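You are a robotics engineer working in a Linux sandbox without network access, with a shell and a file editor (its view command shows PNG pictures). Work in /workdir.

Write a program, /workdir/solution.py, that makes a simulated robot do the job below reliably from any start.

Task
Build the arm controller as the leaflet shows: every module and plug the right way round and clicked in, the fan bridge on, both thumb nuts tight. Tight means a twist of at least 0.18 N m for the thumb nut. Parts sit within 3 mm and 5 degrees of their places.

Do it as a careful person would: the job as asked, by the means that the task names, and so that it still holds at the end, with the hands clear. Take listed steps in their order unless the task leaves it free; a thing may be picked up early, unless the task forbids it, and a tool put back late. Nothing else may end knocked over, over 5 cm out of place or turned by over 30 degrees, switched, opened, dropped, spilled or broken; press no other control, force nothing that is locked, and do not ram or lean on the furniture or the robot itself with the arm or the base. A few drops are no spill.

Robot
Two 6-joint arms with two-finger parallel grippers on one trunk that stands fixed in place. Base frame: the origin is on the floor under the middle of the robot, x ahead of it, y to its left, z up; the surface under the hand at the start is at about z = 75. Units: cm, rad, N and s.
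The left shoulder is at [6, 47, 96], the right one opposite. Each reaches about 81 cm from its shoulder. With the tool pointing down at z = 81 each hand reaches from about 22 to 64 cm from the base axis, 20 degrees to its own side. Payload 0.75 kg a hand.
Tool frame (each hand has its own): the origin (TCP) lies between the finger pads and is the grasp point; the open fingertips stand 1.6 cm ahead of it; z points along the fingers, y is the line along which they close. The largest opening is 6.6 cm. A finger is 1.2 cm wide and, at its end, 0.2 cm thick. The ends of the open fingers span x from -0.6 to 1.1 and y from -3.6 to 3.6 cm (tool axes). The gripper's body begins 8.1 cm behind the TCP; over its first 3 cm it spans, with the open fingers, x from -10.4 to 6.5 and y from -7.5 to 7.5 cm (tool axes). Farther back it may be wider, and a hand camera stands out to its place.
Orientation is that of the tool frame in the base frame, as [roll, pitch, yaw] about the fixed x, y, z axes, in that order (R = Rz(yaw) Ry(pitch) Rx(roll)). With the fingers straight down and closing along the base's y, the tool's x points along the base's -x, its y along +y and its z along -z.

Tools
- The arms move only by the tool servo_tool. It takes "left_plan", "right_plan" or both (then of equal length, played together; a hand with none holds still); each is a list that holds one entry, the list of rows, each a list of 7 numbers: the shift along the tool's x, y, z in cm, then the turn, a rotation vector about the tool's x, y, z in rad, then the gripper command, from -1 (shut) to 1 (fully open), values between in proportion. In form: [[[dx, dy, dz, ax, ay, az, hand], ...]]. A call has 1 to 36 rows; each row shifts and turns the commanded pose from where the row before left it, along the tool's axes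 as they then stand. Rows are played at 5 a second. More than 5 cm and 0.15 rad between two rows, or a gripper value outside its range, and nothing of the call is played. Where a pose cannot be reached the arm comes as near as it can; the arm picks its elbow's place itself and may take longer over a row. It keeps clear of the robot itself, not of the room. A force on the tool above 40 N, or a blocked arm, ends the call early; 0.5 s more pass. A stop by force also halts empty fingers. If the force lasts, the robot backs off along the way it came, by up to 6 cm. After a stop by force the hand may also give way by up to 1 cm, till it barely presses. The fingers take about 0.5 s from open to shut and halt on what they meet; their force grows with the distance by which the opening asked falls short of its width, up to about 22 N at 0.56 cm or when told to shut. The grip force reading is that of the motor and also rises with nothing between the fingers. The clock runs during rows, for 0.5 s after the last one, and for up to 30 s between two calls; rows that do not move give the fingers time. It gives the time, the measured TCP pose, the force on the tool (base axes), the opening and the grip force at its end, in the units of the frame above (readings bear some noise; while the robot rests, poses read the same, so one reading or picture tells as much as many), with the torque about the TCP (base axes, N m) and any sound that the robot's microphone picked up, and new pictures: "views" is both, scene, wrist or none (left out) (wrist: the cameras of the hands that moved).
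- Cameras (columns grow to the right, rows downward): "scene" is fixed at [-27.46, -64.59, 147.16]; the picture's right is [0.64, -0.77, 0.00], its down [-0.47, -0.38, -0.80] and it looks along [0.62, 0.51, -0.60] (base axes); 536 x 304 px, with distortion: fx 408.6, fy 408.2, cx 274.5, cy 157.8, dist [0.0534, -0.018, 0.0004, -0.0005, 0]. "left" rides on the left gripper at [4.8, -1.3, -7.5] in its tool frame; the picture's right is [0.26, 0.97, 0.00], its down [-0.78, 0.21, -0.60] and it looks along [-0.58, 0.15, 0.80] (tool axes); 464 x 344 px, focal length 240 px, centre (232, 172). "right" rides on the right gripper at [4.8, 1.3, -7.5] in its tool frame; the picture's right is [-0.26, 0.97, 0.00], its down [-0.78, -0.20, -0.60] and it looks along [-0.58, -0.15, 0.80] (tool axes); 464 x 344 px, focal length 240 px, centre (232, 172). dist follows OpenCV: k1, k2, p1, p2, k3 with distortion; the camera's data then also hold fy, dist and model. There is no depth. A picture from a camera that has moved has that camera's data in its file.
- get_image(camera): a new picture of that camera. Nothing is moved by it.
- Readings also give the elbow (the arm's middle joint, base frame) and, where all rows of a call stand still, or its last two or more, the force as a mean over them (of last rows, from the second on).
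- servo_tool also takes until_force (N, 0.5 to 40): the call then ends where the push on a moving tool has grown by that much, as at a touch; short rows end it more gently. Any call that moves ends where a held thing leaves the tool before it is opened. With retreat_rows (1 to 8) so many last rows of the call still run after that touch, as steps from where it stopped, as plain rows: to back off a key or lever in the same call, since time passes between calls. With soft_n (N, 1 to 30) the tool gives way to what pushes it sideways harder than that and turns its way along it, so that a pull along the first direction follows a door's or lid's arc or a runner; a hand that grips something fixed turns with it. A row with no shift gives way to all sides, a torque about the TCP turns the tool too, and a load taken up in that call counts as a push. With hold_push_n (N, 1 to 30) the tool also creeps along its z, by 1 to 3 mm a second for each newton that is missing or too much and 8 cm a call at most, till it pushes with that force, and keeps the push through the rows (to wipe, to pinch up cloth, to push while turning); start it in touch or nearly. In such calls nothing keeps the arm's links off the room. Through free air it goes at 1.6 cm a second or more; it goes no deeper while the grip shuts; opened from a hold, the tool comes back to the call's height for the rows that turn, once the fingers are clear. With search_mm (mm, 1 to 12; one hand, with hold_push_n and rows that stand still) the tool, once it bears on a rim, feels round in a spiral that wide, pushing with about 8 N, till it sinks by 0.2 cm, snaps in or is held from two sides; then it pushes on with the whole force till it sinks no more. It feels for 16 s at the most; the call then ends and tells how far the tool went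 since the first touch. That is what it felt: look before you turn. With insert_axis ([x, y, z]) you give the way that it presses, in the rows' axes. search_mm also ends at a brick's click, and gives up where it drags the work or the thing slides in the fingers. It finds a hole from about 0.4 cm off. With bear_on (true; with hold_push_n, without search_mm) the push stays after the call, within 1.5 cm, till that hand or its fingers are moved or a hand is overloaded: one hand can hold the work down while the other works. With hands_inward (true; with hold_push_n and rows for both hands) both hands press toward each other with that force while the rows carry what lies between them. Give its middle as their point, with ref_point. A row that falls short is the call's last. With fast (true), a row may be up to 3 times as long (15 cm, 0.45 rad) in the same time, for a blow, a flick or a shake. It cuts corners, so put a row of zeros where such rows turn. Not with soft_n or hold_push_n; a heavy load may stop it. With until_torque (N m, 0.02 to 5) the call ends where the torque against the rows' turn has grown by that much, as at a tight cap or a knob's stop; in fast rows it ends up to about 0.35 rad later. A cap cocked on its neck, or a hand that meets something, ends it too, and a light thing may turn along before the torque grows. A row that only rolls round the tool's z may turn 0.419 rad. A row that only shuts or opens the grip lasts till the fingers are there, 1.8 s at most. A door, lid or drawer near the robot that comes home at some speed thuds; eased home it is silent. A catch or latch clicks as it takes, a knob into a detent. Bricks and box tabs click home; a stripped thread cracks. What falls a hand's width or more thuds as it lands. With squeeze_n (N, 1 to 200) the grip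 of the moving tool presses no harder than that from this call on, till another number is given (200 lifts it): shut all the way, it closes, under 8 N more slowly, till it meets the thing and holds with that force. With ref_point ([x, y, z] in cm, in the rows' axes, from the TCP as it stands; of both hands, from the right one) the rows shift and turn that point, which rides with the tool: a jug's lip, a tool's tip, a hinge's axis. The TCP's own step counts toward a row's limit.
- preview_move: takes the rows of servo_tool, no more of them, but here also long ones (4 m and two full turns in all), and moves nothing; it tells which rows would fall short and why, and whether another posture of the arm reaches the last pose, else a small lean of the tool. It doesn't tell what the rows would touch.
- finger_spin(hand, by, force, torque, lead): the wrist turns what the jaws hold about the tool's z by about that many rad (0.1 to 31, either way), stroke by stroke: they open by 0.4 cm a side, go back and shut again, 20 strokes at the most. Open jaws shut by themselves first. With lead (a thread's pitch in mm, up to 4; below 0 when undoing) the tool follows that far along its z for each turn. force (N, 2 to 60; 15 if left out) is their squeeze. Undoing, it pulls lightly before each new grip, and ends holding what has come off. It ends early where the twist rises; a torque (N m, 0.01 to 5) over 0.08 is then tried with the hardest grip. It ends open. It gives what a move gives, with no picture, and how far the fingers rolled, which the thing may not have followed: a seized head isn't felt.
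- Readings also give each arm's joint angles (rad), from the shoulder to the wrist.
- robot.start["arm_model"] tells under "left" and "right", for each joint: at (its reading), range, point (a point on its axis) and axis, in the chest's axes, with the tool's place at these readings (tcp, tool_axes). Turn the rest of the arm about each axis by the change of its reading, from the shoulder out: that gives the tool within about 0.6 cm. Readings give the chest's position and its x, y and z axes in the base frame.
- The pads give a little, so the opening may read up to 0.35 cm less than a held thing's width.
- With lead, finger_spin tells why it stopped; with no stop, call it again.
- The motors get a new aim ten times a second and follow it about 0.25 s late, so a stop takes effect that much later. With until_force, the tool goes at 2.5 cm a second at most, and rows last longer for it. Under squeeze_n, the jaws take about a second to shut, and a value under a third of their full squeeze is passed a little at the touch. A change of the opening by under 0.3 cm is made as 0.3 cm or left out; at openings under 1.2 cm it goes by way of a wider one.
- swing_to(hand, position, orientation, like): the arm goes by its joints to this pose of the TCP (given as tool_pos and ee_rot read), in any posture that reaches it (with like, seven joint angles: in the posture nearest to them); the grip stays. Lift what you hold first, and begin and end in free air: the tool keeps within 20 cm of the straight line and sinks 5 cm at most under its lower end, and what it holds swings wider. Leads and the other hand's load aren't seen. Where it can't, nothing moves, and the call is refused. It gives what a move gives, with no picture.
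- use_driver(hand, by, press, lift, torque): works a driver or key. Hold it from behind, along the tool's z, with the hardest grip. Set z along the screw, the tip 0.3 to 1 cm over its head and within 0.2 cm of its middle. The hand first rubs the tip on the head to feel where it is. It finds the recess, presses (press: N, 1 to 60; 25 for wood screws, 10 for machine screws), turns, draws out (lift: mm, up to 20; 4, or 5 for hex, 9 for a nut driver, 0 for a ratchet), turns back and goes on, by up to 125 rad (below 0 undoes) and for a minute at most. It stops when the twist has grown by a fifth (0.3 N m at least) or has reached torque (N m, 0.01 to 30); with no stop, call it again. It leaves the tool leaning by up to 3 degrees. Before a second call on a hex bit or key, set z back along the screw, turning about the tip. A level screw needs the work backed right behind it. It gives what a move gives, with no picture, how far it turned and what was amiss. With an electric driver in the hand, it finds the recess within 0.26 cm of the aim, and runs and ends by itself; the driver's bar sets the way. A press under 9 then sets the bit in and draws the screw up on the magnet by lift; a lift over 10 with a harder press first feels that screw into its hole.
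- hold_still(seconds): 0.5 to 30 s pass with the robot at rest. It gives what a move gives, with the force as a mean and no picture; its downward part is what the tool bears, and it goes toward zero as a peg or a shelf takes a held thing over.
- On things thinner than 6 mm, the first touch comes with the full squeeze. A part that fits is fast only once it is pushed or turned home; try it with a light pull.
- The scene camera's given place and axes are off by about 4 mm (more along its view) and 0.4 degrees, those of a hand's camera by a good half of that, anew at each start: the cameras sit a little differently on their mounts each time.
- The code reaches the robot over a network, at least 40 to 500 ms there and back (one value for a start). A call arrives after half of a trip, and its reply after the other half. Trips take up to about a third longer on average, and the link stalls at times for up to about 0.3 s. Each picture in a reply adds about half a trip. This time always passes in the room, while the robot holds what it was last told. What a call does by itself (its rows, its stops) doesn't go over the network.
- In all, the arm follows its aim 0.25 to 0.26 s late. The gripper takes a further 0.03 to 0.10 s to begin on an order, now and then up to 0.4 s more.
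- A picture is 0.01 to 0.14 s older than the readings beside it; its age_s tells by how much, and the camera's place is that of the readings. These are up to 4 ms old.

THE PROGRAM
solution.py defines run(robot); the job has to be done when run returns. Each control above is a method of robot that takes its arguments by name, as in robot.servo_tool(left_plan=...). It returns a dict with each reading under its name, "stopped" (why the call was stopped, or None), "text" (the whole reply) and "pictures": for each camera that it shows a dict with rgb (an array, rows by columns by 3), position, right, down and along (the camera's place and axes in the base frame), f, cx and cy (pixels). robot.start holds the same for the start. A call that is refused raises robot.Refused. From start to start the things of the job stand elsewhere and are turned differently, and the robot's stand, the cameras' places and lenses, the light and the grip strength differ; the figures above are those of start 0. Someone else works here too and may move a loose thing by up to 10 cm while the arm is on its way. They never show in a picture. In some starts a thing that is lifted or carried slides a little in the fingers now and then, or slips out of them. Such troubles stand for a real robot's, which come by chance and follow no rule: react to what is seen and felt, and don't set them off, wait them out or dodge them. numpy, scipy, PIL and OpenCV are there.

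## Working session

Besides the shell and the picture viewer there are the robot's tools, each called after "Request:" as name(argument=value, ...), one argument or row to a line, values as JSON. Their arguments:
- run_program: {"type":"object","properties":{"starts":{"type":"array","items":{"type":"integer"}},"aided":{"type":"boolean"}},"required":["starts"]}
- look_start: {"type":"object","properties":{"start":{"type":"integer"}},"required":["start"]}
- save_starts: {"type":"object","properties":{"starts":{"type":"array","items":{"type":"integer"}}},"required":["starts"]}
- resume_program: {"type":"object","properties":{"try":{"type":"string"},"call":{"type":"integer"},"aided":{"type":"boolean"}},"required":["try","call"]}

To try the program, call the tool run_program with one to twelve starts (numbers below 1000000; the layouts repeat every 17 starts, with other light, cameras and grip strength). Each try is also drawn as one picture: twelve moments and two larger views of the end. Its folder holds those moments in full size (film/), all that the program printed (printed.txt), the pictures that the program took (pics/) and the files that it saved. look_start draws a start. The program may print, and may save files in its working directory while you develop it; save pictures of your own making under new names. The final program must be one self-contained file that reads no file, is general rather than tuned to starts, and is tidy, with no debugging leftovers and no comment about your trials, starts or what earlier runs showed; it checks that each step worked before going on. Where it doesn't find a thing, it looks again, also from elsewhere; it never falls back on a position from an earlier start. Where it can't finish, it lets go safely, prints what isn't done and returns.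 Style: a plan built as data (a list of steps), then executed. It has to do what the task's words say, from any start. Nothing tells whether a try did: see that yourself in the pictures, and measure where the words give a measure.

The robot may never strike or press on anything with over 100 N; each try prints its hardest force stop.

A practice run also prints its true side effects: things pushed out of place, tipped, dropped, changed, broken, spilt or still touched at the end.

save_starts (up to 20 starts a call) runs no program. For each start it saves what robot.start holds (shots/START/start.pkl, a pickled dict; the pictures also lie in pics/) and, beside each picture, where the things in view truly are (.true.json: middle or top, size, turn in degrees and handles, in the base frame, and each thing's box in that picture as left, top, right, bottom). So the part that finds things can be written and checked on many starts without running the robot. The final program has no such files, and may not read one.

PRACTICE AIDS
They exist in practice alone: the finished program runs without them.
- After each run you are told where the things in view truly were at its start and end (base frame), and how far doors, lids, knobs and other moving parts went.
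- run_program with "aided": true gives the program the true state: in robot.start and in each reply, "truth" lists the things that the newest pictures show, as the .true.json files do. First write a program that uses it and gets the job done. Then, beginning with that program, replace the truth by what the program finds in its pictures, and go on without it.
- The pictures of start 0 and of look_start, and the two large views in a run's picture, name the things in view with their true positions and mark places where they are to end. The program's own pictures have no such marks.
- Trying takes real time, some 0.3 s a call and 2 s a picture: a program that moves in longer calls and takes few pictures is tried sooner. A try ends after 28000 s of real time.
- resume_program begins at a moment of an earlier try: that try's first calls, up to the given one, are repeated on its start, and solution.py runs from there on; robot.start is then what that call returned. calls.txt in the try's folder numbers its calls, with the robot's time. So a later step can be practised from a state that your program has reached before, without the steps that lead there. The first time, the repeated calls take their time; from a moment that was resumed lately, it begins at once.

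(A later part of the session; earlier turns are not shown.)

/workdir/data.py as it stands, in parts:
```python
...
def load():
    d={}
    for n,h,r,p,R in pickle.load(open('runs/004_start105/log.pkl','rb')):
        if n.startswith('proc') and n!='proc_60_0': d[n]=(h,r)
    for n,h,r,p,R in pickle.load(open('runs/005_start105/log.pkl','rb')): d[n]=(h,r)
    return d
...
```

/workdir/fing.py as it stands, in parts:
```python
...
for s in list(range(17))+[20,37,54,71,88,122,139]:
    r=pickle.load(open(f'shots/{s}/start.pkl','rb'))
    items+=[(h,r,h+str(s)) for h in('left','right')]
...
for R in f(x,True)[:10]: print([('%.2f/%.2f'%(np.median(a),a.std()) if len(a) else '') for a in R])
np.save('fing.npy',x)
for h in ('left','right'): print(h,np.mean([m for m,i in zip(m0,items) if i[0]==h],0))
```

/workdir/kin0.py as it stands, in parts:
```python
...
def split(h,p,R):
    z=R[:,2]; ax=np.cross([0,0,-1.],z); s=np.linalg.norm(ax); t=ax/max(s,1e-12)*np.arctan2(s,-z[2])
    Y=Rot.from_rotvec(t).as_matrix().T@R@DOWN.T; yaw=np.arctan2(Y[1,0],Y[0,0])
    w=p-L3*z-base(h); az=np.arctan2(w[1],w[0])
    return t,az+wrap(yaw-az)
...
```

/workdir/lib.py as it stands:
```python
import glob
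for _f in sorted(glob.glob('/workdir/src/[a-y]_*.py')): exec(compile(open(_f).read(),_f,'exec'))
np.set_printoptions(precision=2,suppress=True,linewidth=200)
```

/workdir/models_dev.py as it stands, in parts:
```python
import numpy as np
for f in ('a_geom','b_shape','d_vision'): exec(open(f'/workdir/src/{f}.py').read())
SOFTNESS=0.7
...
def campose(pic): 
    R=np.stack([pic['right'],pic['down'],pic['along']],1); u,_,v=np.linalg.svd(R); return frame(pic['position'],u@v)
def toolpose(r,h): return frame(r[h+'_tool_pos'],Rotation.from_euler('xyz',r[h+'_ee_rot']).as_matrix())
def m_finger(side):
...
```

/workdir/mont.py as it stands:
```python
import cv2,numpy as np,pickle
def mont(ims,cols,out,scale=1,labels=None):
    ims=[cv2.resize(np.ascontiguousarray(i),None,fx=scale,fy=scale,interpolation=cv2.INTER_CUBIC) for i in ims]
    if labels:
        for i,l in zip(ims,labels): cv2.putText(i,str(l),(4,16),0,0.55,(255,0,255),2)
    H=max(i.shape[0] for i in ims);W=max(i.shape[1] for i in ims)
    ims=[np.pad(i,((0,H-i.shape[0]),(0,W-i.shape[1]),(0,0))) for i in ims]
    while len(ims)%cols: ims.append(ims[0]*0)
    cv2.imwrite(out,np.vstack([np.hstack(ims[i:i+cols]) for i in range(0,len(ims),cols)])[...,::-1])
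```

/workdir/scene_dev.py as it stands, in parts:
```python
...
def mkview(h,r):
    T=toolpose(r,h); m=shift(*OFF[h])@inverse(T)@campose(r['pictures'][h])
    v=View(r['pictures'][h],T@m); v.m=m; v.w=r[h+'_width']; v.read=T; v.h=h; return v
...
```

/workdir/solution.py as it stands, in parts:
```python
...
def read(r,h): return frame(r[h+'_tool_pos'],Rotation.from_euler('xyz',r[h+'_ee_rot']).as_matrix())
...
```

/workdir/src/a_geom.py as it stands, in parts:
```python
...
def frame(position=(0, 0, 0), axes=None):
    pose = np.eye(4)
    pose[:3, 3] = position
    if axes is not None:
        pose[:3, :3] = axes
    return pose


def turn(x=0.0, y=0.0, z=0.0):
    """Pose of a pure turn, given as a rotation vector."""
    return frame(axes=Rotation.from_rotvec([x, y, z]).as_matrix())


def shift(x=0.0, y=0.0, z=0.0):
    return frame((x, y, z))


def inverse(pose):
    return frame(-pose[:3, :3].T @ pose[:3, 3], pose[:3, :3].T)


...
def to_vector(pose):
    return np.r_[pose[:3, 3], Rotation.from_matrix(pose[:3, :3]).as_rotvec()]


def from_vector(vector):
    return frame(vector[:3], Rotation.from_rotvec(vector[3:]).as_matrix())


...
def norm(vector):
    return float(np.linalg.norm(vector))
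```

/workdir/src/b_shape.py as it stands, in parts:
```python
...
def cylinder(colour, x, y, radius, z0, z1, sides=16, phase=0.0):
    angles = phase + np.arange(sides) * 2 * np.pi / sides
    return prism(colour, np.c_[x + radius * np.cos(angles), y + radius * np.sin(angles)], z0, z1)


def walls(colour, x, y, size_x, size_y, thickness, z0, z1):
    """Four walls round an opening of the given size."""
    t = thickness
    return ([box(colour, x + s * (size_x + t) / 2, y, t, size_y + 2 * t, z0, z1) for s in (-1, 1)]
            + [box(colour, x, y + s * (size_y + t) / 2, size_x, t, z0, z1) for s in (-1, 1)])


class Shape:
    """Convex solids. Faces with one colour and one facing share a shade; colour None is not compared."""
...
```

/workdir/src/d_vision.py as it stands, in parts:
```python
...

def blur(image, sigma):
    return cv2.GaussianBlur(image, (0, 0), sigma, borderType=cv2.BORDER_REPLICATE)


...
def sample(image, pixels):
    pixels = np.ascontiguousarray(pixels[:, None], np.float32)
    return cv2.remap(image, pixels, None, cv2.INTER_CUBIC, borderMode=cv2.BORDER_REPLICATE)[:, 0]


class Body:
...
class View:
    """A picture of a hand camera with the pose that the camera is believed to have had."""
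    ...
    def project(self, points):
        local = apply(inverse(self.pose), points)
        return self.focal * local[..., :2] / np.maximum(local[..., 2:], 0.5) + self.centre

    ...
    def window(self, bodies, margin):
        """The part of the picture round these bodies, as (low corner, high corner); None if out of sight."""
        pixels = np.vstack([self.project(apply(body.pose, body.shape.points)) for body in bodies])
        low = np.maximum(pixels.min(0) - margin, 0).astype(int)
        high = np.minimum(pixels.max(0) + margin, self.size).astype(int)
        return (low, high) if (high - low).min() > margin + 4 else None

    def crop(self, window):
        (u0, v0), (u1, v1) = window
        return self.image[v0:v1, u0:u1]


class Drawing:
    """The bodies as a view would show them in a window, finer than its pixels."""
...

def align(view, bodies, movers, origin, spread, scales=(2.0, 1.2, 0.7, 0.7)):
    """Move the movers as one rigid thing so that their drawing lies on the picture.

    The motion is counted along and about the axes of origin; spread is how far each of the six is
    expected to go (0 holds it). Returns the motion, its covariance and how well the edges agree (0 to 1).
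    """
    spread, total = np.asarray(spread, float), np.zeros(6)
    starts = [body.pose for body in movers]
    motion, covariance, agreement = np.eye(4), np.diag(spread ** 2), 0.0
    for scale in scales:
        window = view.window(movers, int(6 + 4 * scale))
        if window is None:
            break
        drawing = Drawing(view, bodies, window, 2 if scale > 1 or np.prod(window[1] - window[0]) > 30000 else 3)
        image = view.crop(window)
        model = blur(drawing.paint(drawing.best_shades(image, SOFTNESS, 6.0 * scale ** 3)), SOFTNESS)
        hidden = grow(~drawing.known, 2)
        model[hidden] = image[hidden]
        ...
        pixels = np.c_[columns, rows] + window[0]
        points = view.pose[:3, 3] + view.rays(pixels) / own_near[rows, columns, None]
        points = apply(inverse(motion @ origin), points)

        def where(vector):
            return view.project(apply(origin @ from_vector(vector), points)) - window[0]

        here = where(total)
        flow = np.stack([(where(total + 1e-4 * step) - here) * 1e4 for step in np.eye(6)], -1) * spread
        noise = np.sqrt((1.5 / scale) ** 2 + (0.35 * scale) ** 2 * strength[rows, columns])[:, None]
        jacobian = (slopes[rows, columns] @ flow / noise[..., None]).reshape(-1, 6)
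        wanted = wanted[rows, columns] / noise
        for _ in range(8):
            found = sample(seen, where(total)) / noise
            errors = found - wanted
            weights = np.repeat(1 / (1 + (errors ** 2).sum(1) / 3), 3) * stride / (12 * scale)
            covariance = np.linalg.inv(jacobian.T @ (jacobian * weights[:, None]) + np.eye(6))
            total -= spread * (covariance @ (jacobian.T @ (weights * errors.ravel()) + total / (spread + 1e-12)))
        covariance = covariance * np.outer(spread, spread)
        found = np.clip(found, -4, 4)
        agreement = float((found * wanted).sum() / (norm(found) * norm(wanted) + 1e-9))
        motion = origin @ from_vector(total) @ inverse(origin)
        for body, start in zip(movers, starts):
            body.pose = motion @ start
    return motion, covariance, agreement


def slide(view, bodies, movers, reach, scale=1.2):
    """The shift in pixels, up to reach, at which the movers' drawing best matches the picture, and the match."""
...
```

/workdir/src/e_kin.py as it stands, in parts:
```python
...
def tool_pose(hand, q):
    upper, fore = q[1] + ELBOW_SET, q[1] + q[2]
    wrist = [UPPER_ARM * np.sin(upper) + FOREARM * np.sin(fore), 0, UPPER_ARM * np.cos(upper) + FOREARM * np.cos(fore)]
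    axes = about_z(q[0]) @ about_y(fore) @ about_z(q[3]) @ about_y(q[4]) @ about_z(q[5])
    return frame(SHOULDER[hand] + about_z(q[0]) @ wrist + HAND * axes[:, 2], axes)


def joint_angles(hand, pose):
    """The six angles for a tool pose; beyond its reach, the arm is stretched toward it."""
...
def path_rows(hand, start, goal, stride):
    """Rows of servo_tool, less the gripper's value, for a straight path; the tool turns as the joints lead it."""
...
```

```bash
cd /workdir && export OMP_NUM_THREADS=1 OPENBLAS_NUM_THREADS=1 && cp src/d_vision.py d_vision_old.py && sed -i "s#exec(open(f'/workdir/src/{f}.py').read())#exec(open(f'/workdir/src/{f}.py' if f!='d_vision' else '/workdir/d_vision_old.py').read())#" models_dev.py && cat > src/c_models.py <<'E'


# ---------------------------------------------------------------- the kit
# Each thing's origin is the middle of its underside; its axes are the board's once it is in place:
# x from the drivers toward the processor, y toward the BASE socket.

BLACK, DARK, STEEL = (22, 22, 25), (48, 48, 52), (175, 175, 178)
TRAY_BLUE, BOARD_GREEN = (90, 145, 178), (42, 100, 68)
PCB_TOP, SOCKET_TOP, POST_TOP, STUD_TOP = 1.70, 2.12, 4.6, 6.0
TRAY_SIZE, TRAY_FLOOR = np.array([20.9, 49.9]), 0.4

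SOCKETS = {                                       # middle and size of the opening
    'processor': (2.625, 3.62, 2.14, 4.97),
    'regulator': (2.63, -2.21, 1.96, 3.15),
    'relay': (3.64, -6.61, 1.35, 1.72),
    'BASE': (-2.50, 5.435, 1.94, 1.555),
    'LIFT': (-2.50, 1.715, 1.94, 1.555),
    'GRIP': (-2.50, -2.00, 1.94, 1.555),
    'inner terminal': (-0.80, -5.62, 1.14, 2.05),
    'outer terminal': (-4.30, -6.21, 1.14, 2.05),
}
STUDS = {'first stud': (0.83, 7.835), 'second stud': (0.83, -7.835)}


def board_shape():
    solids = [box((85, 85, 95), 0, 0, 12, 18.4, 0.2, 1.12, 0.15), box(BOARD_GREEN, 0, 0, 11.04, 17.36, PCB_TOP - 0.16, PCB_TOP)]
    solids += [cylinder(STEEL, x, y, 0.24, PCB_TOP, PCB_TOP + 0.005, 12) for x in (-5.09, 5.09) for y in (-8.12, 8.12)]
    for socket in SOCKETS.values():
        solids += walls(DARK, *socket, 0.135, PCB_TOP, SOCKET_TOP)
    for i, (x, y) in enumerate(STUDS.values()):
        solids += [cylinder((45, 70 + i, 20), x, y, 0.57, PCB_TOP, POST_TOP, 6, np.pi / 6),
                   cylinder((150, 125 + i, 35), x, y, 0.57, POST_TOP, POST_TOP + 0.005, 6, np.pi / 6),
                   cylinder((150, 150 + i, 150), x, y, 0.27, POST_TOP, STUD_TOP, 12)]
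    lettering = [(4.8, 3.75, 7.3), (-4.45, 5.6, 2.3), (-4.45, 1.8, 2.3), (-4.45, -1.95, 2.3)]
    return Shape(solids + [box(None, x, y, 0.6, length, PCB_TOP, PCB_TOP + 0.003) for x, y, length in lettering])


def tray_shape():
    inner = TRAY_SIZE - 0.64
    return Shape([box(TRAY_BLUE, 0, 0, *inner, TRAY_FLOOR - 0.01, TRAY_FLOOR), box((165, 162, 165), 0, 0, 70, 100, -0.01, 0)]
                 + walls((80, 135, 170), 0, 0, *inner, 0.32, 0, 0.98))


def processor_shape():
    return Shape([box(BLACK, 0, 0, 1.9, 4.7, 0, 0.8), box((90, 45, 125), 0, 0, 2.42, 5.19, 0.8, 0.94),
                  box(STEEL, 0, -0.19, 1.98, 2.38, 0.94, 1.88), box((176, 176, 178), 0, -2.085, 0.86, 0.73, 0.94, 1.28),
                  box(DARK, 0.3, 1.8, 0.76, 0.76, 0.94, 1.13), box((180, 175, 170), -0.7, 1.9, 0.35, 0.49, 0.94, 1.2)])


def regulator_shape():
    return Shape([box(BLACK, 0, 0, 1.7, 2.9, 0, 0.8), box((35, 55, 130), 0, 0, 2.23, 3.4, 0.8, 0.92),
                  box((65, 65, 70), 0, 0.7, 1.29, 1.31, 0.92, 1.82, 0.12)]
                 + [cylinder(STEEL, x, -0.895, 0.4, 0.92, 1.9) for x in (-0.495, 0.495)])


def relay_shape():
    return Shape([box(BLACK, 0, 0, 1.08, 1.45, 0, 0.75), box((225, 135, 40), 0, 0, 1.57, 1.965, 0.75, 2.35)])


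def driver_shape(colour):
    fin, bed = tuple(0.95 * np.array(colour)), tuple(0.5 * np.array(colour))
    return Shape([box(BLACK, 0, 0, 1.65, 1.35, 0, 0.8), box(colour, 0, 0, 2.2, 1.81, 0.8, 0.94),
                  box(bed, 0.305, 0, 1.385, 1.38, 0.94, 1.23), box(DARK, -0.73, 0.4, 0.29, 0.375, 0.94, 1.13),
                  cylinder(STEEL, -0.75, -0.4, 0.21, 0.94, 1.15, 12)]
                 + [box(fin, 0.305, 0.313 * i, 1.385, 0.128, 1.23, 2.2) for i in range(-2, 3)])


def plug_shape():
    poles = (-0.75, -0.25, 0.25, 0.75)
    return Shape([box((35, 120, 65), 0, 0, 0.9, 1.75, 0, 0.76), box((60, 165, 95), 0, 0, 1.36, 2.16, 0.76, 2.2)]
                 + [cylinder(STEEL, 0.21, y, 0.185, 2.2, 2.205, 12) for y in poles]
                 + [box(BLACK, -0.68, y, 0.02, 0.295, 1.09, 1.51) for y in poles])


def bridge_shape():
    return Shape([box((30, 135, 215), 0, 0, 4.4, 18.0, 0, 0.36), box(DARK, 0, 0, 3.97, 3.94, 0.36, 1.56, 0.2),
                  cylinder((30, 30, 36), 0, 0, 1.865, 1.56, 1.562, 24), cylinder((70, 70, 76), 0, 0, 0.71, 1.56, 1.564)]
                 + [cylinder((35, 75, 110), 0, y, 0.37, 0.36, 0.365) for y in (-7.84, 7.84)])


def nut_shape():
    return Shape([cylinder((110, 100, 30), 0, 0, 0.75, 0, 0.42), cylinder((175, 150, 45), 0, 0, 1.3, 0.42, 1.36, 32),
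                  cylinder(BLACK, 0, 0, 0.335, 1.36, 1.365)])


def finger_shape(side):
    """A finger and its carrier in the tool's axes, with the jaws shut."""
    def section(z, x0, x1, y0, y1):
        return np.array([(x1, y1, z), (x0, y1, z), (x0, y0, z), (x1, y0, z)])

    carrier = np.array([(1.9, -3.8), (2.45, -4.2), (2.75, -4.8), (2.7, -5.4), (2.2, -6.0), (2.1, -8.1), (-1.5, -8.1), (-1.5, -3.8)])
    solids = [(section(-6.0, -2.8, 2.32, 0.7, 3.55), section(1.5, -0.13, 0.82, 0, 0.3)),
              (np.insert(carrier, 1, 3.6, 1), np.insert(carrier, 1, 0.6, 1))]
    return Shape([(None, (a * [1, side, 1])[::side], (b * [1, side, 1])[::side]) for a, b in solids])


FINGERS = {side: finger_shape(side) for side in (-1, 1)}
FINGERTIP = np.array([0.35, 0.0, 1.5])
FINGER_EDGES = np.array([[(0.58, 0, 1.496), (0.06, 0, 1.506)],
                         [(-0.258, 0.035, 1.148), (-1.576, 0.392, -2.549)],
                         [(0.865, 0.407, 1.253), (1.362, 1.468, -1.2)]])
E
python - <<'E'
import re
s=open('/workdir/src/d_vision.py').read()
s=s.replace('''
def blur(image''','''
SOFTNESS = 0.65


def blur(image''',1)
s=s.replace('''def align(view, bodies, movers, origin, spread, scales=(2.0, 1.2, 0.7, 0.7)):
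    """Move the movers as one rigid thing so that their drawing lies on the picture.

    The motion is counted along and about the axes of origin; spread is how far each of the six is
    expected to go (0 holds it). Returns the motion, its covariance and how well the edges agree (0 to 1).
    """
    spread, total = np.asarray(spread, float), np.zeros(6)
    starts = [body.pose for body in movers]
    motion, covariance, agreement = np.eye(4), np.diag(spread ** 2), 0.0
''','''def align(view, bodies, movers, origin, doubt, scales=(2.0, 1.2, 0.7, 0.7)):
    """Move the movers as one rigid thing so that their drawing lies on the picture.

    The motion is counted along and about the axes of origin; doubt is the covariance expected of those six.
    Returns the motion, the covariance that is left and how well the edges agree (0 to 1).
    """
    spread, total = np.linalg.cholesky(doubt + 1e-12 * np.eye(6)), np.zeros(6)
    starts = [body.pose for body in movers]
    motion, covariance, agreement = np.eye(4), doubt, 0.0
''')
s=s.replace("for step in np.eye(6)], -1) * spread","for step in np.eye(6)], -1) @ spread")
s=s.replace("total -= spread * (covariance @ (jacobian.T @ (weights * errors.ravel()) + total / (spread + 1e-12)))\n        covariance = covariance * np.outer(spread, spread)","total -= spread @ covariance @ (jacobian.T @ (weights * errors.ravel()) + np.linalg.solve(spread, total))\n        covariance = spread @ covariance @ spread.T")
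s+='''

def spreads(*values):
    return np.diag(np.square(values))


def camera_offset(views):
    """How far a camera lies from its given place on the hand, by the fingers' outlines in (view, opening) pairs."""
    offset = np.zeros(3)
    greys = [blur(view.image.mean(2), 0.7) for view, _ in views]
    for reach in (22, 16, 10, 6, 3, 2):
        steps = np.arange(-reach, reach + 0.1, 0.25)
        slopes, gaps = [], []
        for (view, opening), grey in zip(views, greys):
            for side in (-1, 1):
                edges = (FINGER_EDGES + (0, opening / 2, 0)) * (1, side, 1) - offset
                inside = view.project(edges.mean((0, 1)))
                for edge, count in zip(edges, (5, 24, 24)):
                    points = np.linspace(*edge, count)
                    pixels = view.project(points)
                    normal = (pixels[-1] - pixels[0])[::-1] * (-1, 1)
                    normal *= np.sign(normal @ (pixels[0] - inside)) / norm(normal)
                    line = (pixels[:, None] + steps[:, None] * normal).reshape(-1, 2)
                    rise = 4 * np.gradient(sample(grey, line).reshape(count, -1), axis=1)
                    rise *= sample(grey, line - 2 * normal).reshape(count, -1) < 75
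                    clear = rise.max(1) > 10
                    gaps.append(steps[rise.argmax(1)][clear])
                    slopes.append(np.stack([(view.project(points - 0.01 * axis) - pixels) @ normal / 0.01
                                            for axis in np.eye(3)], 1)[clear])
        slopes, gaps, change = np.vstack(slopes), np.concatenate(gaps), np.zeros(3)
        for _ in range(10):
            weighted = slopes.T / np.sqrt(1 + ((gaps - slopes @ change) / 0.5) ** 2)
            change = np.linalg.solve(weighted @ slopes + 4 * np.eye(3), weighted @ gaps - 4 * offset)
        offset += change
    return offset
'''
open('/workdir/src/d_vision.py','w').write(s)
E
cat > t4.py <<'E'
from lib import *
import pickle,os,time
x=np.load('fing.npy'); print(x[:9])
def campose(pic): return frame(pic['position'],Rotation.from_matrix(np.stack([pic['right'],pic['down'],pic['along']],1)).as_matrix())
def toolpose(r,h): return frame(r[h+'_tool_pos'],Rotation.from_euler('xyz',r[h+'_ee_rot']).as_matrix())
S=list(range(17))+[20,37,54,71,88,122,139]
cams=sorted(['L','R']+[h+str(s) for s in S for h in('left','right')])
for s in S:
    r=pickle.load(open(f'shots/{s}/start.pkl','rb')); out=[]
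    for h in('left','right'):
        t=time.time(); o=camera_offset([(View(r['pictures'][h],inverse(toolpose(r,h))@campose(r['pictures'][h])),6.6)]); k=9+3*cams.index(h+str(s))
        out+=[o,o-x[k:k+3]]
    print(s,*out,'%.2f'%(time.time()-t))
E
python t4.py
```

```text
[ 0.82  1.49 -0.13  1.51 -1.74  0.44  1.42  1.6   0.3 ]
0 [ 0.03  0.05 -0.1 ] [ 0.    0.   -0.01] [-0.09 -0.05  0.34] [-0.    0.   -0.01] 0.01
1 [ 0.01  0.06 -0.25] [ 0.    0.   -0.01] [-0.21 -0.12 -0.  ] [ 0.  0. -0.] 0.01
2 [ 0.12  0.12 -0.38] [-0.  0.  0.] [ 0.14  0.05 -0.05] [-0. -0. -0.] 0.01
3 [ 0.08  0.06 -0.36] [-0.  0.  0.] [ 0.26 -0.01 -0.5 ] [ 0.    0.   -0.01] 0.01
4 [0.02 0.06 0.24] [-0.   -0.   -0.01] [-0.11  0.07  0.14] [ 0.    0.   -0.01] 0.01
5 [-0.6  -0.05  0.2 ] [ 0. -0. -0.] [ 0.   -0.11 -0.11] [-0.   -0.    0.01] 0.01
6 [ 0.07 -0.12  0.13] [-0. -0. -0.] [ 0.19 -0.17 -0.09] [-0.  0.  0.] 0.01
7 [ 0.04 -0.03  0.13] [-0.  0.  0.] [-0.04  0.08  0.21] [-0.    0.   -0.01] 0.01
8 [ 0.11 -0.23 -0.03] [-0.  0.  0.] [0.   0.01 0.03] [-0.   -0.   -0.01] 0.01
9 [-0.24  0.13  0.29] [-0. -0.  0.] [0.14 0.1  0.02] [ 0. -0.  0.] 0.01
10 [ 0.2  -0.05 -0.03] [ 0. -0. -0.] [ 0.21 -0.33  0.  ] [-0.  0. -0.] 0.01
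11 [ 0.15 -0.25  0.03] [-0.  0. -0.] [ 0.29  0.08 -0.32] [-0.   -0.    0.01] 0.01
12 [ 0.06 -0.14 -0.15] [-0.  0.  0.] [-0.29 -0.05  0.34] [ 0. -0. -0.] 0.01
13 [0.09 0.07 0.19] [-0. -0.  0.] [ 0.25  0.04 -0.21] [ 0.  0. -0.] 0.01
14 [-0.08  0.02 -0.72] [-0.  0.  0.] [-0.27 -0.17  0.17] [ 0. -0. -0.] 0.01
15 [-0.06 -0.06 -0.15] [-0.  0.  0.] [-0.11 -0.12 -0.15] [-0.    0.01 -0.03] 0.01
16 [-0.21 -0.09  0.03] [-0. -0. -0.] [ 0.12 -0.28  0.1 ] [-0.    0.    0.01] 0.01
20 [ 0.4  -0.13 -0.24] [-0. -0. -0.] [ 0.   -0.04  0.27] [ 0.  0. -0.] 0.01
37 [-0.24  0.16  0.48] [ 0.   -0.   -0.01] [ 0.05  0.3  -0.15] [ 0.    0.   -0.01] 0.01
54 [ 0.27 -0.05 -0.46] [-0.  0. -0.] [-0.19  0.09  0.17] [ 0. -0.  0.] 0.01
71 [ 0.09  0.01 -0.03] [ 0.    0.   -0.01] [-0.14 -0.08  0.15] [ 0.   -0.   -0.01] 0.01
88 [ 0.14 -0.02 -0.1 ] [ 0.   -0.   -0.01] [-0.25  0.13 -0.21] [ 0.    0.   -0.01] 0.01
122 [-0.38  0.13  0.11] [0. 0. 0.] [-0.22 -0.08 -0.12] [ 0. -0.  0.] 0.01
139 [0.18 0.09 0.13] [-0. -0. -0.] [-0.07  0.12  0.41] [-0.  0.  0.] 0.01
```

```bash
cd /workdir && export OMP_NUM_THREADS=1 OPENBLAS_NUM_THREADS=1 && cat > src/f_arm.py <<'E'


# ---------------------------------------------------------------- an arm that learns where it truly is

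FULL_OPENING = 6.6
WORK_MIDDLE = np.array([35.0, 0.0, 75.0])
FAULT_DOUBT = spreads(*[0.025] * 6, 0.01, 0.01, 1.0, 1.0, 0.4, 0.03, *[0.08] * 3, *[0.005] * 3)
PLAY = spreads(0.07, 0.07, 0.05, 0.004, 0.004, 0.003)


class Arm:
    """Its faults are the joints' offsets, the sag of two of them, the stand's place and the camera's seat."""

    def __init__(self, robot, name):
        self.robot, self.name = robot, name
        self.note(robot.start)
        self.faults, self.fault_doubt, self.slack = np.zeros(len(FAULT_DOUBT)), FAULT_DOUBT.copy(), np.eye(4)
        picture = robot.start['pictures'][name]
        axes = Rotation.from_matrix(np.stack([picture['right'], picture['down'], picture['along']], 1)).as_matrix()
        self.mount = inverse(self.read) @ frame(picture['position'], axes)
        self.mount = shift(*camera_offset([(View(picture, self.mount), self.width)])) @ self.mount
        self.opening = self.width

    def note(self, reply):
        self.reply = reply
        self.read = frame(reply[f'{self.name}_tool_pos'], Rotation.from_euler('xyz', reply[f'{self.name}_ee_rot']).as_matrix())
        self.width = reply[f'{self.name}_width']
        return reply

    def model(self, read, faults):
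        q = joint_angles(self.name, read)
        lever = norm((read[:3, 3] - SHOULDER[self.name])[:2]) / 50 - 1
        q += faults[:6] + (0, faults[6] * lever, faults[7] * np.cos(q[1] + q[2]), 0, 0, 0)
        stand = shift(*(WORK_MIDDLE + faults[8:11])) @ turn(z=faults[11]) @ shift(*-WORK_MIDDLE)
        return stand @ tool_pose(self.name, q) @ from_vector(faults[12:])

    @property
    def pose(self):
        return self.model(self.read, self.faults) @ self.slack

    def reading_at(self, goal):
        read = goal
        for _ in range(4):
            read = read @ inverse(self.model(read, self.faults) @ self.slack) @ goal
        return read

    def doubt(self):
        """Covariance of the tool's true pose along and about its own axes, and how it depends on the faults."""
        back = inverse(self.model(self.read, self.faults))
        slopes = np.stack([to_vector(back @ self.model(self.read, self.faults + 1e-5 * step)) * 1e5
                           for step in np.eye(len(self.faults))], 1)
        return slopes @ self.fault_doubt @ slopes.T + PLAY, slopes

    def learn(self, seen, doubt_left):
        """Take in that a picture shows the tool at this pose."""
        doubt, slopes = self.doubt()
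        gain = self.fault_doubt @ slopes.T @ np.linalg.inv(doubt)
        self.faults = self.faults + gain @ to_vector(inverse(self.model(self.read, self.faults)) @ seen)
        self.fault_doubt = self.fault_doubt + gain @ (doubt_left - doubt) @ gain.T + 2e-4 * FAULT_DOUBT
        self.slack = inverse(self.model(self.read, self.faults)) @ seen

    def fingers(self):
        return [Body(FINGERS[side], self.pose @ shift(y=side * self.width / 2)) for side in (-1, 1)]

    def picture(self):
        reply = self.robot.get_image(camera=self.name)
        self.slack = np.eye(4)
        return View(reply['pictures'][self.name], self.pose @ self.mount)

    def play(self, rows, **options):
        grip = 2 * self.opening / FULL_OPENING - 1
        rows = [[*map(float, row), float(np.clip(grip, -1, 1))] for row in rows]
        for first in range(0, len(rows), 36):
            if self.note(self.robot.servo_tool(**{f'{self.name}_plan': [rows[first:first + 36]]}, **options))['stopped']:
                break
        return self.reply

    def wait(self, rows=1, **options):
        return self.play(np.zeros((rows, 6)), **options)

    def move(self, *goals, stride=3.0, **options):
        aims = [self.read] + [self.reading_at(goal) for goal in goals]
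        rows = [path_rows(self.name, a, b, stride) for a, b in zip(aims, aims[1:])]
        return self.play(np.vstack(rows + [np.zeros(6)]), **options)

    def jaws(self, opening, **options):
        self.opening = opening
        return self.wait(3, **options)
E
cat > dev.py <<'E'
from lib import *
import pickle,time
def overlay(v,bodies,window=None,z=3,gamma=0.7):
    if window is None: window=(np.array([0,0]),v.size)
    im=cv2.resize((255*(v.crop(window)/255.)**gamma).astype(np.uint8),None,fx=z,fy=z,interpolation=cv2.INTER_CUBIC)
    w=View.__new__(View); w.__dict__.update(v.__dict__); w.focal=v.focal*z; w.centre=(v.centre+.5)*z-.5
    D=Drawing(w,bodies,(window[0]*z,window[1]*z),1); L=np.where(D.near>0,D.label,-1)
    e=np.zeros(L.shape,bool); e[1:]|=L[1:]!=L[:-1]; e[:,1:]|=L[:,1:]!=L[:,:-1]
    im[e]=(im[e]*0.45+np.array([255,0,255])*0.55).astype(np.uint8)
    return im
def extra(r): return [l for l in r['text'].split('\n') if not l.startswith(('left_','right_','chest','time')) and 'joints allow' not in l]
def vec(T): v=to_vector(T); return np.r_[v[:3]*10,np.degrees(v[3:])]
COL=dict(red=(160,35,35),yellow=(185,150,35),white=(175,175,180))
REL=dict(board=(0,0),tray=(2.8,0),bridge=(10.5,0),processor=(8.8,18),regulator=(9.8,-14),relay=(9.8,-21),red=(2.3,13.5),yellow=(2.3,20.5),white=(-4.2,13.5),plug=(-4.7,-13.5),plug2=(-4.7,-20.5),nut=(2.5,-13.5),nut2=(2.5,-20.5))
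def mk(n): return driver_shape(COL[n]) if n in COL else globals()[n.rstrip('2')+'_shape']()
SEAT=dict(processor='processor',regulator='regulator',relay='relay',red='BASE',yellow='LIFT',white='GRIP',plug='inner terminal',plug2='outer terminal')
def grip(point,yaw=0,tilt=0): return shift(*point)@turn(z=np.radians(yaw))@POINTING_DOWN@turn(y=np.radians(tilt))@shift(*-FINGERTIP)
class X:
    def __init__(s,robot,bx,by):
        s.robot=robot; s.S={n:Body(mk(n),shift(bx+x,by+y,75.0 if n=='tray' else 75.4)) for n,(x,y) in REL.items()}
        s.arms={h:Arm(robot,h) for h in ('left','right')}; s.held={}; s.seated=[]; s.n=0; s.log=[]
    def save(s,f):
        r=s.robot; s.robot=None
        for a in s.arms.values(): a.robot=None
        pickle.dump(s,open(f,'wb')); s.robot=r
        for a in s.arms.values(): a.robot=r
    @staticmethod
    def load(robot,f):
        s=pickle.load(open(f,'rb')); s.robot=robot; s.log=[]
        for a in s.arms.values(): a.robot=robot; a.note(robot.start)
        return s
    def bodies(s,a):
        for h,(n,T) in s.held.items(): s.S[n].pose=s.arms[h].pose@T
        return list(s.S.values())+a.fingers()
    def look(s,a,reach=0,tag=''):
        v=a.picture(); B=s.bodies(a); mv=[s.S['board']]+[s.S[n] for n in s.seated]; keep=[b.pose for b in mv]; o=a.pose; M0=np.eye(4)
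        if reach:
            px,sc=slide(v,B,mv,reach,2.0); M0=v.pose@turn(-px[1]/240,px[0]/240,0)@inverse(v.pose)
            for b in mv: b.pose=M0@b.pose
        M,C,ag=align(v,B,mv,o,a.doubt()[0],(3,2,1.2,.7,.7) if reach else (2,1.2,.7,.7))
        for b,k in zip(mv,keep): b.pose=k
        seen=inverse(M@M0)@o
        print('look',a.name,tag,'agree %.2f'%ag,'corr',vec(inverse(o)@seen),'sd',np.sqrt(np.diag(C))*[10,10,10,57,57,57])
        if ag>0.35: a.learn(seen,C)
        v.pose=a.pose@a.mount; s.n+=1; v.tag='%02d_%s'%(s.n,tag); s.log.append((v,a.name,a.read,a.mount,a.width,{n:b.pose for n,b in s.S.items()},dict(s.held)))
        return v
    def shot(s,a,v): cv2.imwrite(v.tag+'.png',overlay(v,s.bodies(a),z=2)[...,::-1])
    def part(s,a,v,n,doubt=spreads(.3,.3,.05,.003,.003,.1)):
        b=s.S[n]; o=b.pose@shift(z=1.2); M,C,ag=align(v,s.bodies(a),[b],o,doubt)
        print('  part',n,'agree %.2f'%ag,'moved',vec(inverse(o)@M@o),'sd',np.sqrt(np.diag(C))*[10,10,10,57,57,57])
    def inhand(s,a,v,doubt=spreads(.15,.1,.07,.02,.05,.03)):
        n,T=s.held[a.name]; B=s.bodies(a); b=s.S[n]; o=a.pose@shift(*FINGERTIP); M,C,ag=align(v,B,[b],o,doubt)
        s.held[a.name]=(n,inverse(a.pose)@b.pose)
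        print('  inhand',n,'agree %.2f'%ag,'moved',vec(inverse(o)@M@o),'sd',np.sqrt(np.diag(C))*[10,10,10,57,57,57])
    def settle(s,a,goal,tol=0.06,ztol=0.15,n=5):
        for i in range(n):
            e=a.pose[:3,3]-goal[:3,3]
            if norm(e[:2])<tol and abs(e[2])<ztol: break
            a.move(goal,stride=1)
        print('  settled',i,(a.pose[:3,3]-goal[:3,3])*10,vec(inverse(goal)@a.pose)[3:])
    def say(s,a,t=''):
        r=a.reply; print(' ',t,'pos',a.pose[:3,3],'F',r[a.name+'_ft_force'],r.get(a.name+'_mean force'),'T',r[a.name+'_ft_torque'],'w',a.width,'g',r[a.name+'_grasp_force'],r['stopped'],extra(r))
E
cat > solution.py <<'E'
import sys; sys.path.insert(0,'/workdir')
from dev import *
def run(robot):
    x=X(robot,32.7,5); L,R=x.arms['left'],x.arms['right']; S=x.S
    R.move(frame((24,-25,105))@POINTING_DOWN)
    for p,yaw,tilt in [((30,7,92),0,0),((31,9,87),-60,0),((33,7,88),0,-20)]:
        L.move(grip(p,yaw,tilt)); v=x.look(L,50,'board'); x.shot(L,v)
    print(L.faults)
    n='processor'; G=grip((0,-0.19,1.1),-90)
    L.opening=3.6
    L.move(shift(z=9)@S[n].pose@G,shift(z=3)@S[n].pose@G); v=x.look(L,0,'above'); x.part(L,v,n); x.shot(L,v)
    x.settle(L,shift(z=1.3)@S[n].pose@G,0.1,0.3); v=x.look(L,0,'near'); x.part(L,v,n); x.shot(L,v)
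    L.move(shift(z=0.3)@S[n].pose@G,stride=0.5); x.settle(L,S[n].pose@G,0.1,0.08); x.say(L,'down')
    v=x.look(L,0,'down'); x.part(L,v,n); x.shot(L,v)
    L.jaws(0); x.say(L,'shut')
    x.held['left']=(n,inverse(L.pose)@S[n].pose); print('in hand vs plan',vec(G@x.held['left'][1]))
    v=x.look(L,0,'shut'); x.inhand(L,v); x.shot(L,v)
    L.move(shift(z=8)@L.pose); x.say(L,'up'); v=x.look(L,0,'up'); x.inhand(L,v); x.shot(L,v)
    def at(z): return S['board'].pose@shift(*SOCKETS[SEAT[n]][:2],z)@inverse(x.held['left'][1])
    L.move(at(8.5),at(4)); v=x.look(L,0,'over'); x.inhand(L,v); x.shot(L,v)
    x.settle(L,at(2.7)); v=x.look(L,0,'hover'); x.inhand(L,v); x.shot(L,v)
    x.save('/workdir/state1.pkl'); print('saved at',L.reply['time_s'])
    for z in (2.4,2.2,2.0,1.8,1.6,1.4,1.2,1.0):
        L.move(at(z),stride=0.5); x.bodies(L); x.say(L,'z %.1f %s'%(z,vec(inverse(S['board'].pose@shift(*SOCKETS[SEAT[n]][:2],0))@S[n].pose)))
    v=x.look(L,0,'pressed'); x.inhand(L,v); x.shot(L,v)
    L.jaws(3.2); x.say(L,'open'); del x.held['left']; L.move(shift(z=5)@L.pose); v=x.look(L,0,'left'); x.part(L,v,n,spreads(.1,.1,.2,.03,.03,.03)); x.shot(L,v)
    print(vec(inverse(S['board'].pose)@S[n].pose))
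    pickle.dump(x.log,open('log.pkl','wb'))
E
```

```text
(no output)
```

Request:
run_program(
  starts=[105],
)

```text
start 105: the program ran to its end; ended at 57 s after 41 calls; force stops 0; side effects: none; picture: runs/007_start105/film.png
truly, at the start (base frame, cm): fan bridge middle [43.2, 5.0, 76.2], turned -90.0 degrees; processor module middle [41.5, 23.0, 76.3], turned -90.0 degrees; regulator module middle [42.5, -9.0, 76.4], turned -90.0 degrees; relay middle [42.5, -16.0, 76.6], turned -90.0 degrees; driver module middle [35.0, 18.5, 76.5], turned -90.0 degrees; driver module middle [35.0, 25.5, 76.5], turned -90.0 degrees; driver module middle [28.5, 18.5, 76.5], turned -90.0 degrees; terminal plug middle [28.0, -8.5, 76.5], turned -90.0 degrees; terminal plug middle [28.0, -15.5, 76.5], turned -90.0 degrees; thumb nut middle [35.2, -8.5, 76.1], turned -90.0 degrees; thumb nut middle [35.2, -15.5, 76.1], turned -90.0 degrees; controller board middle [32.7, 5.0, 78.4], turned -90.0 degrees; antistatic work tray middle [35.5, 5.0, 75.5], turned -90.0 degrees; motor power cord middle [56.3, 24.2, 75.8]; barrel power plug middle [57.0, 4.7, 76.1], turned -124.0 degrees; controller leaflet middle [43.9, -44.9, 88.3], turned -99.0 degrees
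truly, at the end (base frame, cm): fan bridge middle [43.2, 5.0, 76.2], turned -90.0 degrees; processor module middle [35.3, 8.6, 78.1], turned -90.0 degrees; regulator module middle [42.5, -9.0, 76.4], turned -90.0 degrees; relay middle [42.5, -16.0, 76.6], turned -90.0 degrees; driver module middle [35.0, 18.5, 76.5], turned -90.0 degrees; driver module middle [35.0, 25.5, 76.5], turned -90.0 degrees; driver module middle [28.5, 18.5, 76.5], turned -90.0 degrees; terminal plug middle [28.0, -8.5, 76.5], turned -90.0 degrees; terminal plug middle [28.0, -15.5, 76.5], turned -90.0 degrees; thumb nut middle [35.2, -8.5, 76.1], turned -90.0 degrees; thumb nut middle [35.2, -15.5, 76.1], turned -90.0 degrees; controller board middle [32.7, 5.0, 78.4], turned -90.0 degrees; antistatic work tray middle [35.5, 5.0, 75.5], turned -90.0 degrees; barrel power plug middle [57.0, 4.7, 76.1], turned -124.0 degrees; motor power cord middle [56.3, 24.2, 75.8]; controller leaflet middle [43.9, -44.9, 88.3], turned -99.0 degrees
truly, parts that move: bench power switch turns from -10 (shut) to 10 (open) degrees: 10 at the start, 10 to 10 on the way, 10 at the end
0.09 0.24 0.14 0.09]
  up pos [41.04 22.93 84.67] F [-0.2, -0.1, -3.6] None T [-0.03, -0.13, 0.0] w 1.89 g 30.0 None []
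look left up agree 0.00 corr [0. 0. 0. 0. 0. 0.] sd [1.   0.94 0.73 0.32 0.27 0.19]
  inhand processor agree 0.79 moved [-0.54 -0.21  0.94  1.41 -1.    1.13] sd [0.03 0.04 0.08 0.26 0.12 0.09]
look left over agree 0.66 corr [-0.83 -0.01  0.33 -0.24  0.1   0.14] sd [0.05 0.06 0.06 0.05 0.04 0.02]
  inhand processor agree 0.69 moved [-0.34 -0.16  0.18  3.3  -0.96  0.61] sd [0.04 0.04 0.1  0.25 0.19 0.09]
  settled 4 [-1.66  0.35 -1.78] [ 0.21  0.06 -0.25]
look left hover agree 0.66 corr [-1.1   0.54 -0.21 -0.07  0.03  0.3 ] sd [0.02 0.03 0.03 0.03 0.02 0.01]
  inhand processor agree 0.68 moved [-0.06 -0.02  0.24 -1.68  0.3  -0.1 ] sd [0.04 0.03 0.1  0.27 0.17 0.09]
saved at 40.1
  z 2.4 [ 0.34 -2.06 27.27 -0.55 -0.27 -0.06] pos [35.27  7.91 80.71] F [-2.5, 4.4, 1.0] None T [-0.04, -0.06, 0.0] w 1.89 g 30.0 None []
  z 2.2 [-0.46 -1.16 23.37 -0.15 -0.08 -0.17] pos [35.19  7.98 80.32] F [-2.7, 3.8, 2.1] None T [-0.04, 0.01, -0.01] w 1.89 g 30.2 None []
  z 2.0 [-0.13 -0.4  19.67  0.13  0.21  0.  ] pos [35.24  8.04 79.95] F [-3.6, 4.7, 2.3] None T [-0.07, -0.02, -0.03] w 1.89 g 30.2 None []
  z 1.8 [-0.03 -0.37 19.57  0.18  0.21  0.06] pos [35.25  8.04 79.94] F [-2.7, 3.6, 3.9] None T [0.13, 0.07, 0.03] w 1.89 g 30.5 None []
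  z 1.6 [-0.03 -0.46 18.35 -0.04  0.15  0.06] pos [35.25  8.05 79.81] F [-3.5, 4.3, 11.3] None T [0.2, 0.27, 0.0] w 1.89 g 29.8 None []
  z 1.4 [-0.13  0.15 17.15 -0.04 -0.13  0.05] pos [35.23  8.11 79.69] F [-6.5, 7.6, 12.8] None T [0.05, 0.36, 0.02] w 1.89 g 29.6 None ['heard: snap']
  z 1.2 [ 0.31 -0.   16.85 -0.15 -0.25  0.16] pos [35.27  8.1  79.67] F [-7.9, 9.7, 23.6] None T [0.31, 0.47, 0.09] w 1.89 g 30.0 None []
  z 1.0 [ 0.77 -0.56 16.55 -0.26 -0.36  0.04] pos [35.31  8.05 79.64] F [-13.0, 16.0, 30.6] None T [0.41, 0.44, 0.01] w 1.9 g 29.9 None []
look left pressed agree 0.66 corr [-0.19 -0.31 -0.09 -0.3   0.05  0.22] sd [0.01 0.02 0.02 0.03 0.02 0.01]
  inhand processor agree 0.75 moved [-0.1  -0.06 -0.16  2.34 -0.55 -0.52] sd [0.03 0.03 0.09 0.24 0.17 0.08]
  open pos [35.21  8.1  79.65] F [-0.1, -0.3, 0.6] [-0.53, 0.42, 1.23] T [0.09, 0.08, 0.0] w 3.2 g 0.1 None []
look left left agree 0.65 corr [ 0.02  0.53 -0.47  0.02  0.21  0.07] sd [0.02 0.02 0.03 0.03 0.02 0.01]
  part processor agree 0.87 moved [-0.26  0.14  0.63  0.75 -1.45 -0.58] sd [0.02 0.03 0.1  0.17 0.18 0.06]
[26.07 36.2  17.31 -0.07  0.26 -0.02]
```

```bash
cd /workdir && export OMP_NUM_THREADS=1 OPENBLAS_NUM_THREADS=1 && head -22 runs/007_start105/printed.txt; cat runs/007_start105/calls.txt | tr '\n' ';'; cat > m.py <<'E'
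import sys,cv2,glob
from mont import mont
# m.py out cols crop(x0,y0,x1,y1|-) scale files...
out,cols,crop,scale=sys.argv[1:5]; fs=sys.argv[5:]
ims=[cv2.imread(f)[...,::-1] for f in fs]
if crop!='-':
    x0,y0,x1,y1=map(int,crop.split(',')); ims=[i[y0:y1,x0:x1] for i in ims]
mont(ims,int(cols),out,float(scale),[f.split('/')[-1][:-4] for f in fs])
E
python m.py v/a.png 3 160,60,800,560 1 runs/007_start105/{04,05,06,07,08,09,10,11,12}_*.png
```

```text
look left board agree 0.76 corr [-0.82 -0.67  0.15 -0.39 -0.99  1.63] sd [0.19 0.2  0.08 0.06 0.07 0.02]
look left board agree 0.75 corr [ 0.1   0.25  0.89  0.16 -0.03  0.04] sd [0.08 0.1  0.06 0.05 0.04 0.02]
look left board agree 0.74 corr [-0.65  0.29 -0.39 -0.03  0.23  0.03] sd [0.1  0.12 0.06 0.06 0.05 0.02]
[-0.01 -0.   -0.    0.02 -0.    0.01 -0.   -0.    0.   -0.04 -0.04 -0.01 -0.01  0.    0.01 -0.   -0.    0.  ]
look left above agree 0.76 corr [ 0.85 -3.21  0.41  0.11  0.31 -0.45] sd [0.85 0.34 0.69 0.32 0.14 0.05]
  part processor agree 0.81 moved [-1.72  0.67  0.39  0.46 -0.17  0.29] sd [0.02 0.03 0.12 0.12 0.13 0.06]
  settled 4 [ 0.44 -0.56 -1.06] [-0.07 -0.01 -0.03]
look left near agree 0.70 corr [ 1.41 -0.65  0.56  0.05 -0.11 -0.46] sd [0.6  0.19 0.59 0.28 0.11 0.04]
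  part processor agree 0.71 moved [-0.4   1.5  -0.13  0.03  0.37  0.54] sd [0.02 0.04 0.1  0.11 0.13 0.06]
  settled 1 [0.95 0.18 0.68] [-0.1  -0.22  0.19]
  down pos [41.39 22.68 78.09] F [-1.1, 1.2, 0.7] None T [0.09, 0.08, -0.03] w 3.6 g 0.2 None []
look left down agree 0.64 corr [ 0.71 -0.61  0.58  0.26 -0.11 -0.39] sd [0.59 0.17 0.58 0.29 0.12 0.05]
  part processor agree 0.71 moved [-0.45  0.54 -0.48 -0.11  0.54  0.11] sd [0.02 0.03 0.08 0.1  0.13 0.06]
  shut pos [41.34 22.73 77.98] F [-3.6, 2.5, 2.7] [-3.65, 1.85, 2.79] T [-0.05, 0.0, 0.03] w 1.89 g 29.6 None []
in hand vs plan [-0.85 -0.11 -0.08 -0.03  0.39 -0.16]
look left shut agree 0.00 corr [0. 0. 0. 0. 0. 0.] sd [0.96 0.87 0.75 0.32 0.26 0.2 ]
  inhand processor agree 0.64 moved [ 0.73  1.21 -1.63 -0.8   0.83 -1.87] sd [0.04 0.03 0.09 0.24 0.14 0.09]
  up pos [41.04 22.93 84.67] F [-0.2, -0.1, -3.6] None T [-0.03, -0.13, 0.0] w 1.89 g 30.0 None []
look left up agree 0.00 corr [0. 0. 0. 0. 0. 0.] sd [1.   0.94 0.73 0.32 0.27 0.19]
  inhand processor agree 0.79 moved [-0.54 -0.21  0.94  1.41 -1.    1.13] sd [0.03 0.04 0.08 0.26 0.12 0.09]
look left over agree 0.66 corr [-0.83 -0.01  0.33 -0.24  0.1   0.14] sd [0.05 0.06 0.06 0.05 0.04 0.02]
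  inhand processor agree 0.69 moved [-0.34 -0.16  0.18  3.3  -0.96  0.61] sd [0.04 0.04 0.1  0.25 0.19 0.09]
1 2.0 s servo_tool;2 4.1 s servo_tool;3 4.5 s get_image;4 7.5 s servo_tool;5 8.0 s get_image;6 11.3 s servo_tool;7 11.6 s get_image;8 16.0 s servo_tool;9 16.3 s get_image;10 18.3 s servo_tool;11 19.5 s servo_tool;12 20.7 s servo_tool;13 21.9 s servo_tool;14 22.2 s get_image;15 24.0 s servo_tool;16 25.2 s servo_tool;17 25.5 s get_image;18 27.5 s servo_tool;19 27.8 s get_image;20 29.7 s servo_tool;21 30.0 s get_image;22 32.9 s servo_tool;23 33.2 s get_image;24 35.3 s servo_tool;25 36.5 s servo_tool;26 37.7 s servo_tool;27 38.9 s servo_tool;28 40.1 s servo_tool;29 40.4 s get_image;30 42.3 s servo_tool;31 43.7 s servo_tool;32 44.9 s servo_tool;33 46.1 s servo_tool;34 47.2 s servo_tool;35 48.4 s servo_tool;36 49.8 s servo_tool;37 51.2 s servo_tool;38 51.5 s get_image;39 54.6 s servo_tool;40 56.0 s servo_tool;41 56.3 s get_image;
```

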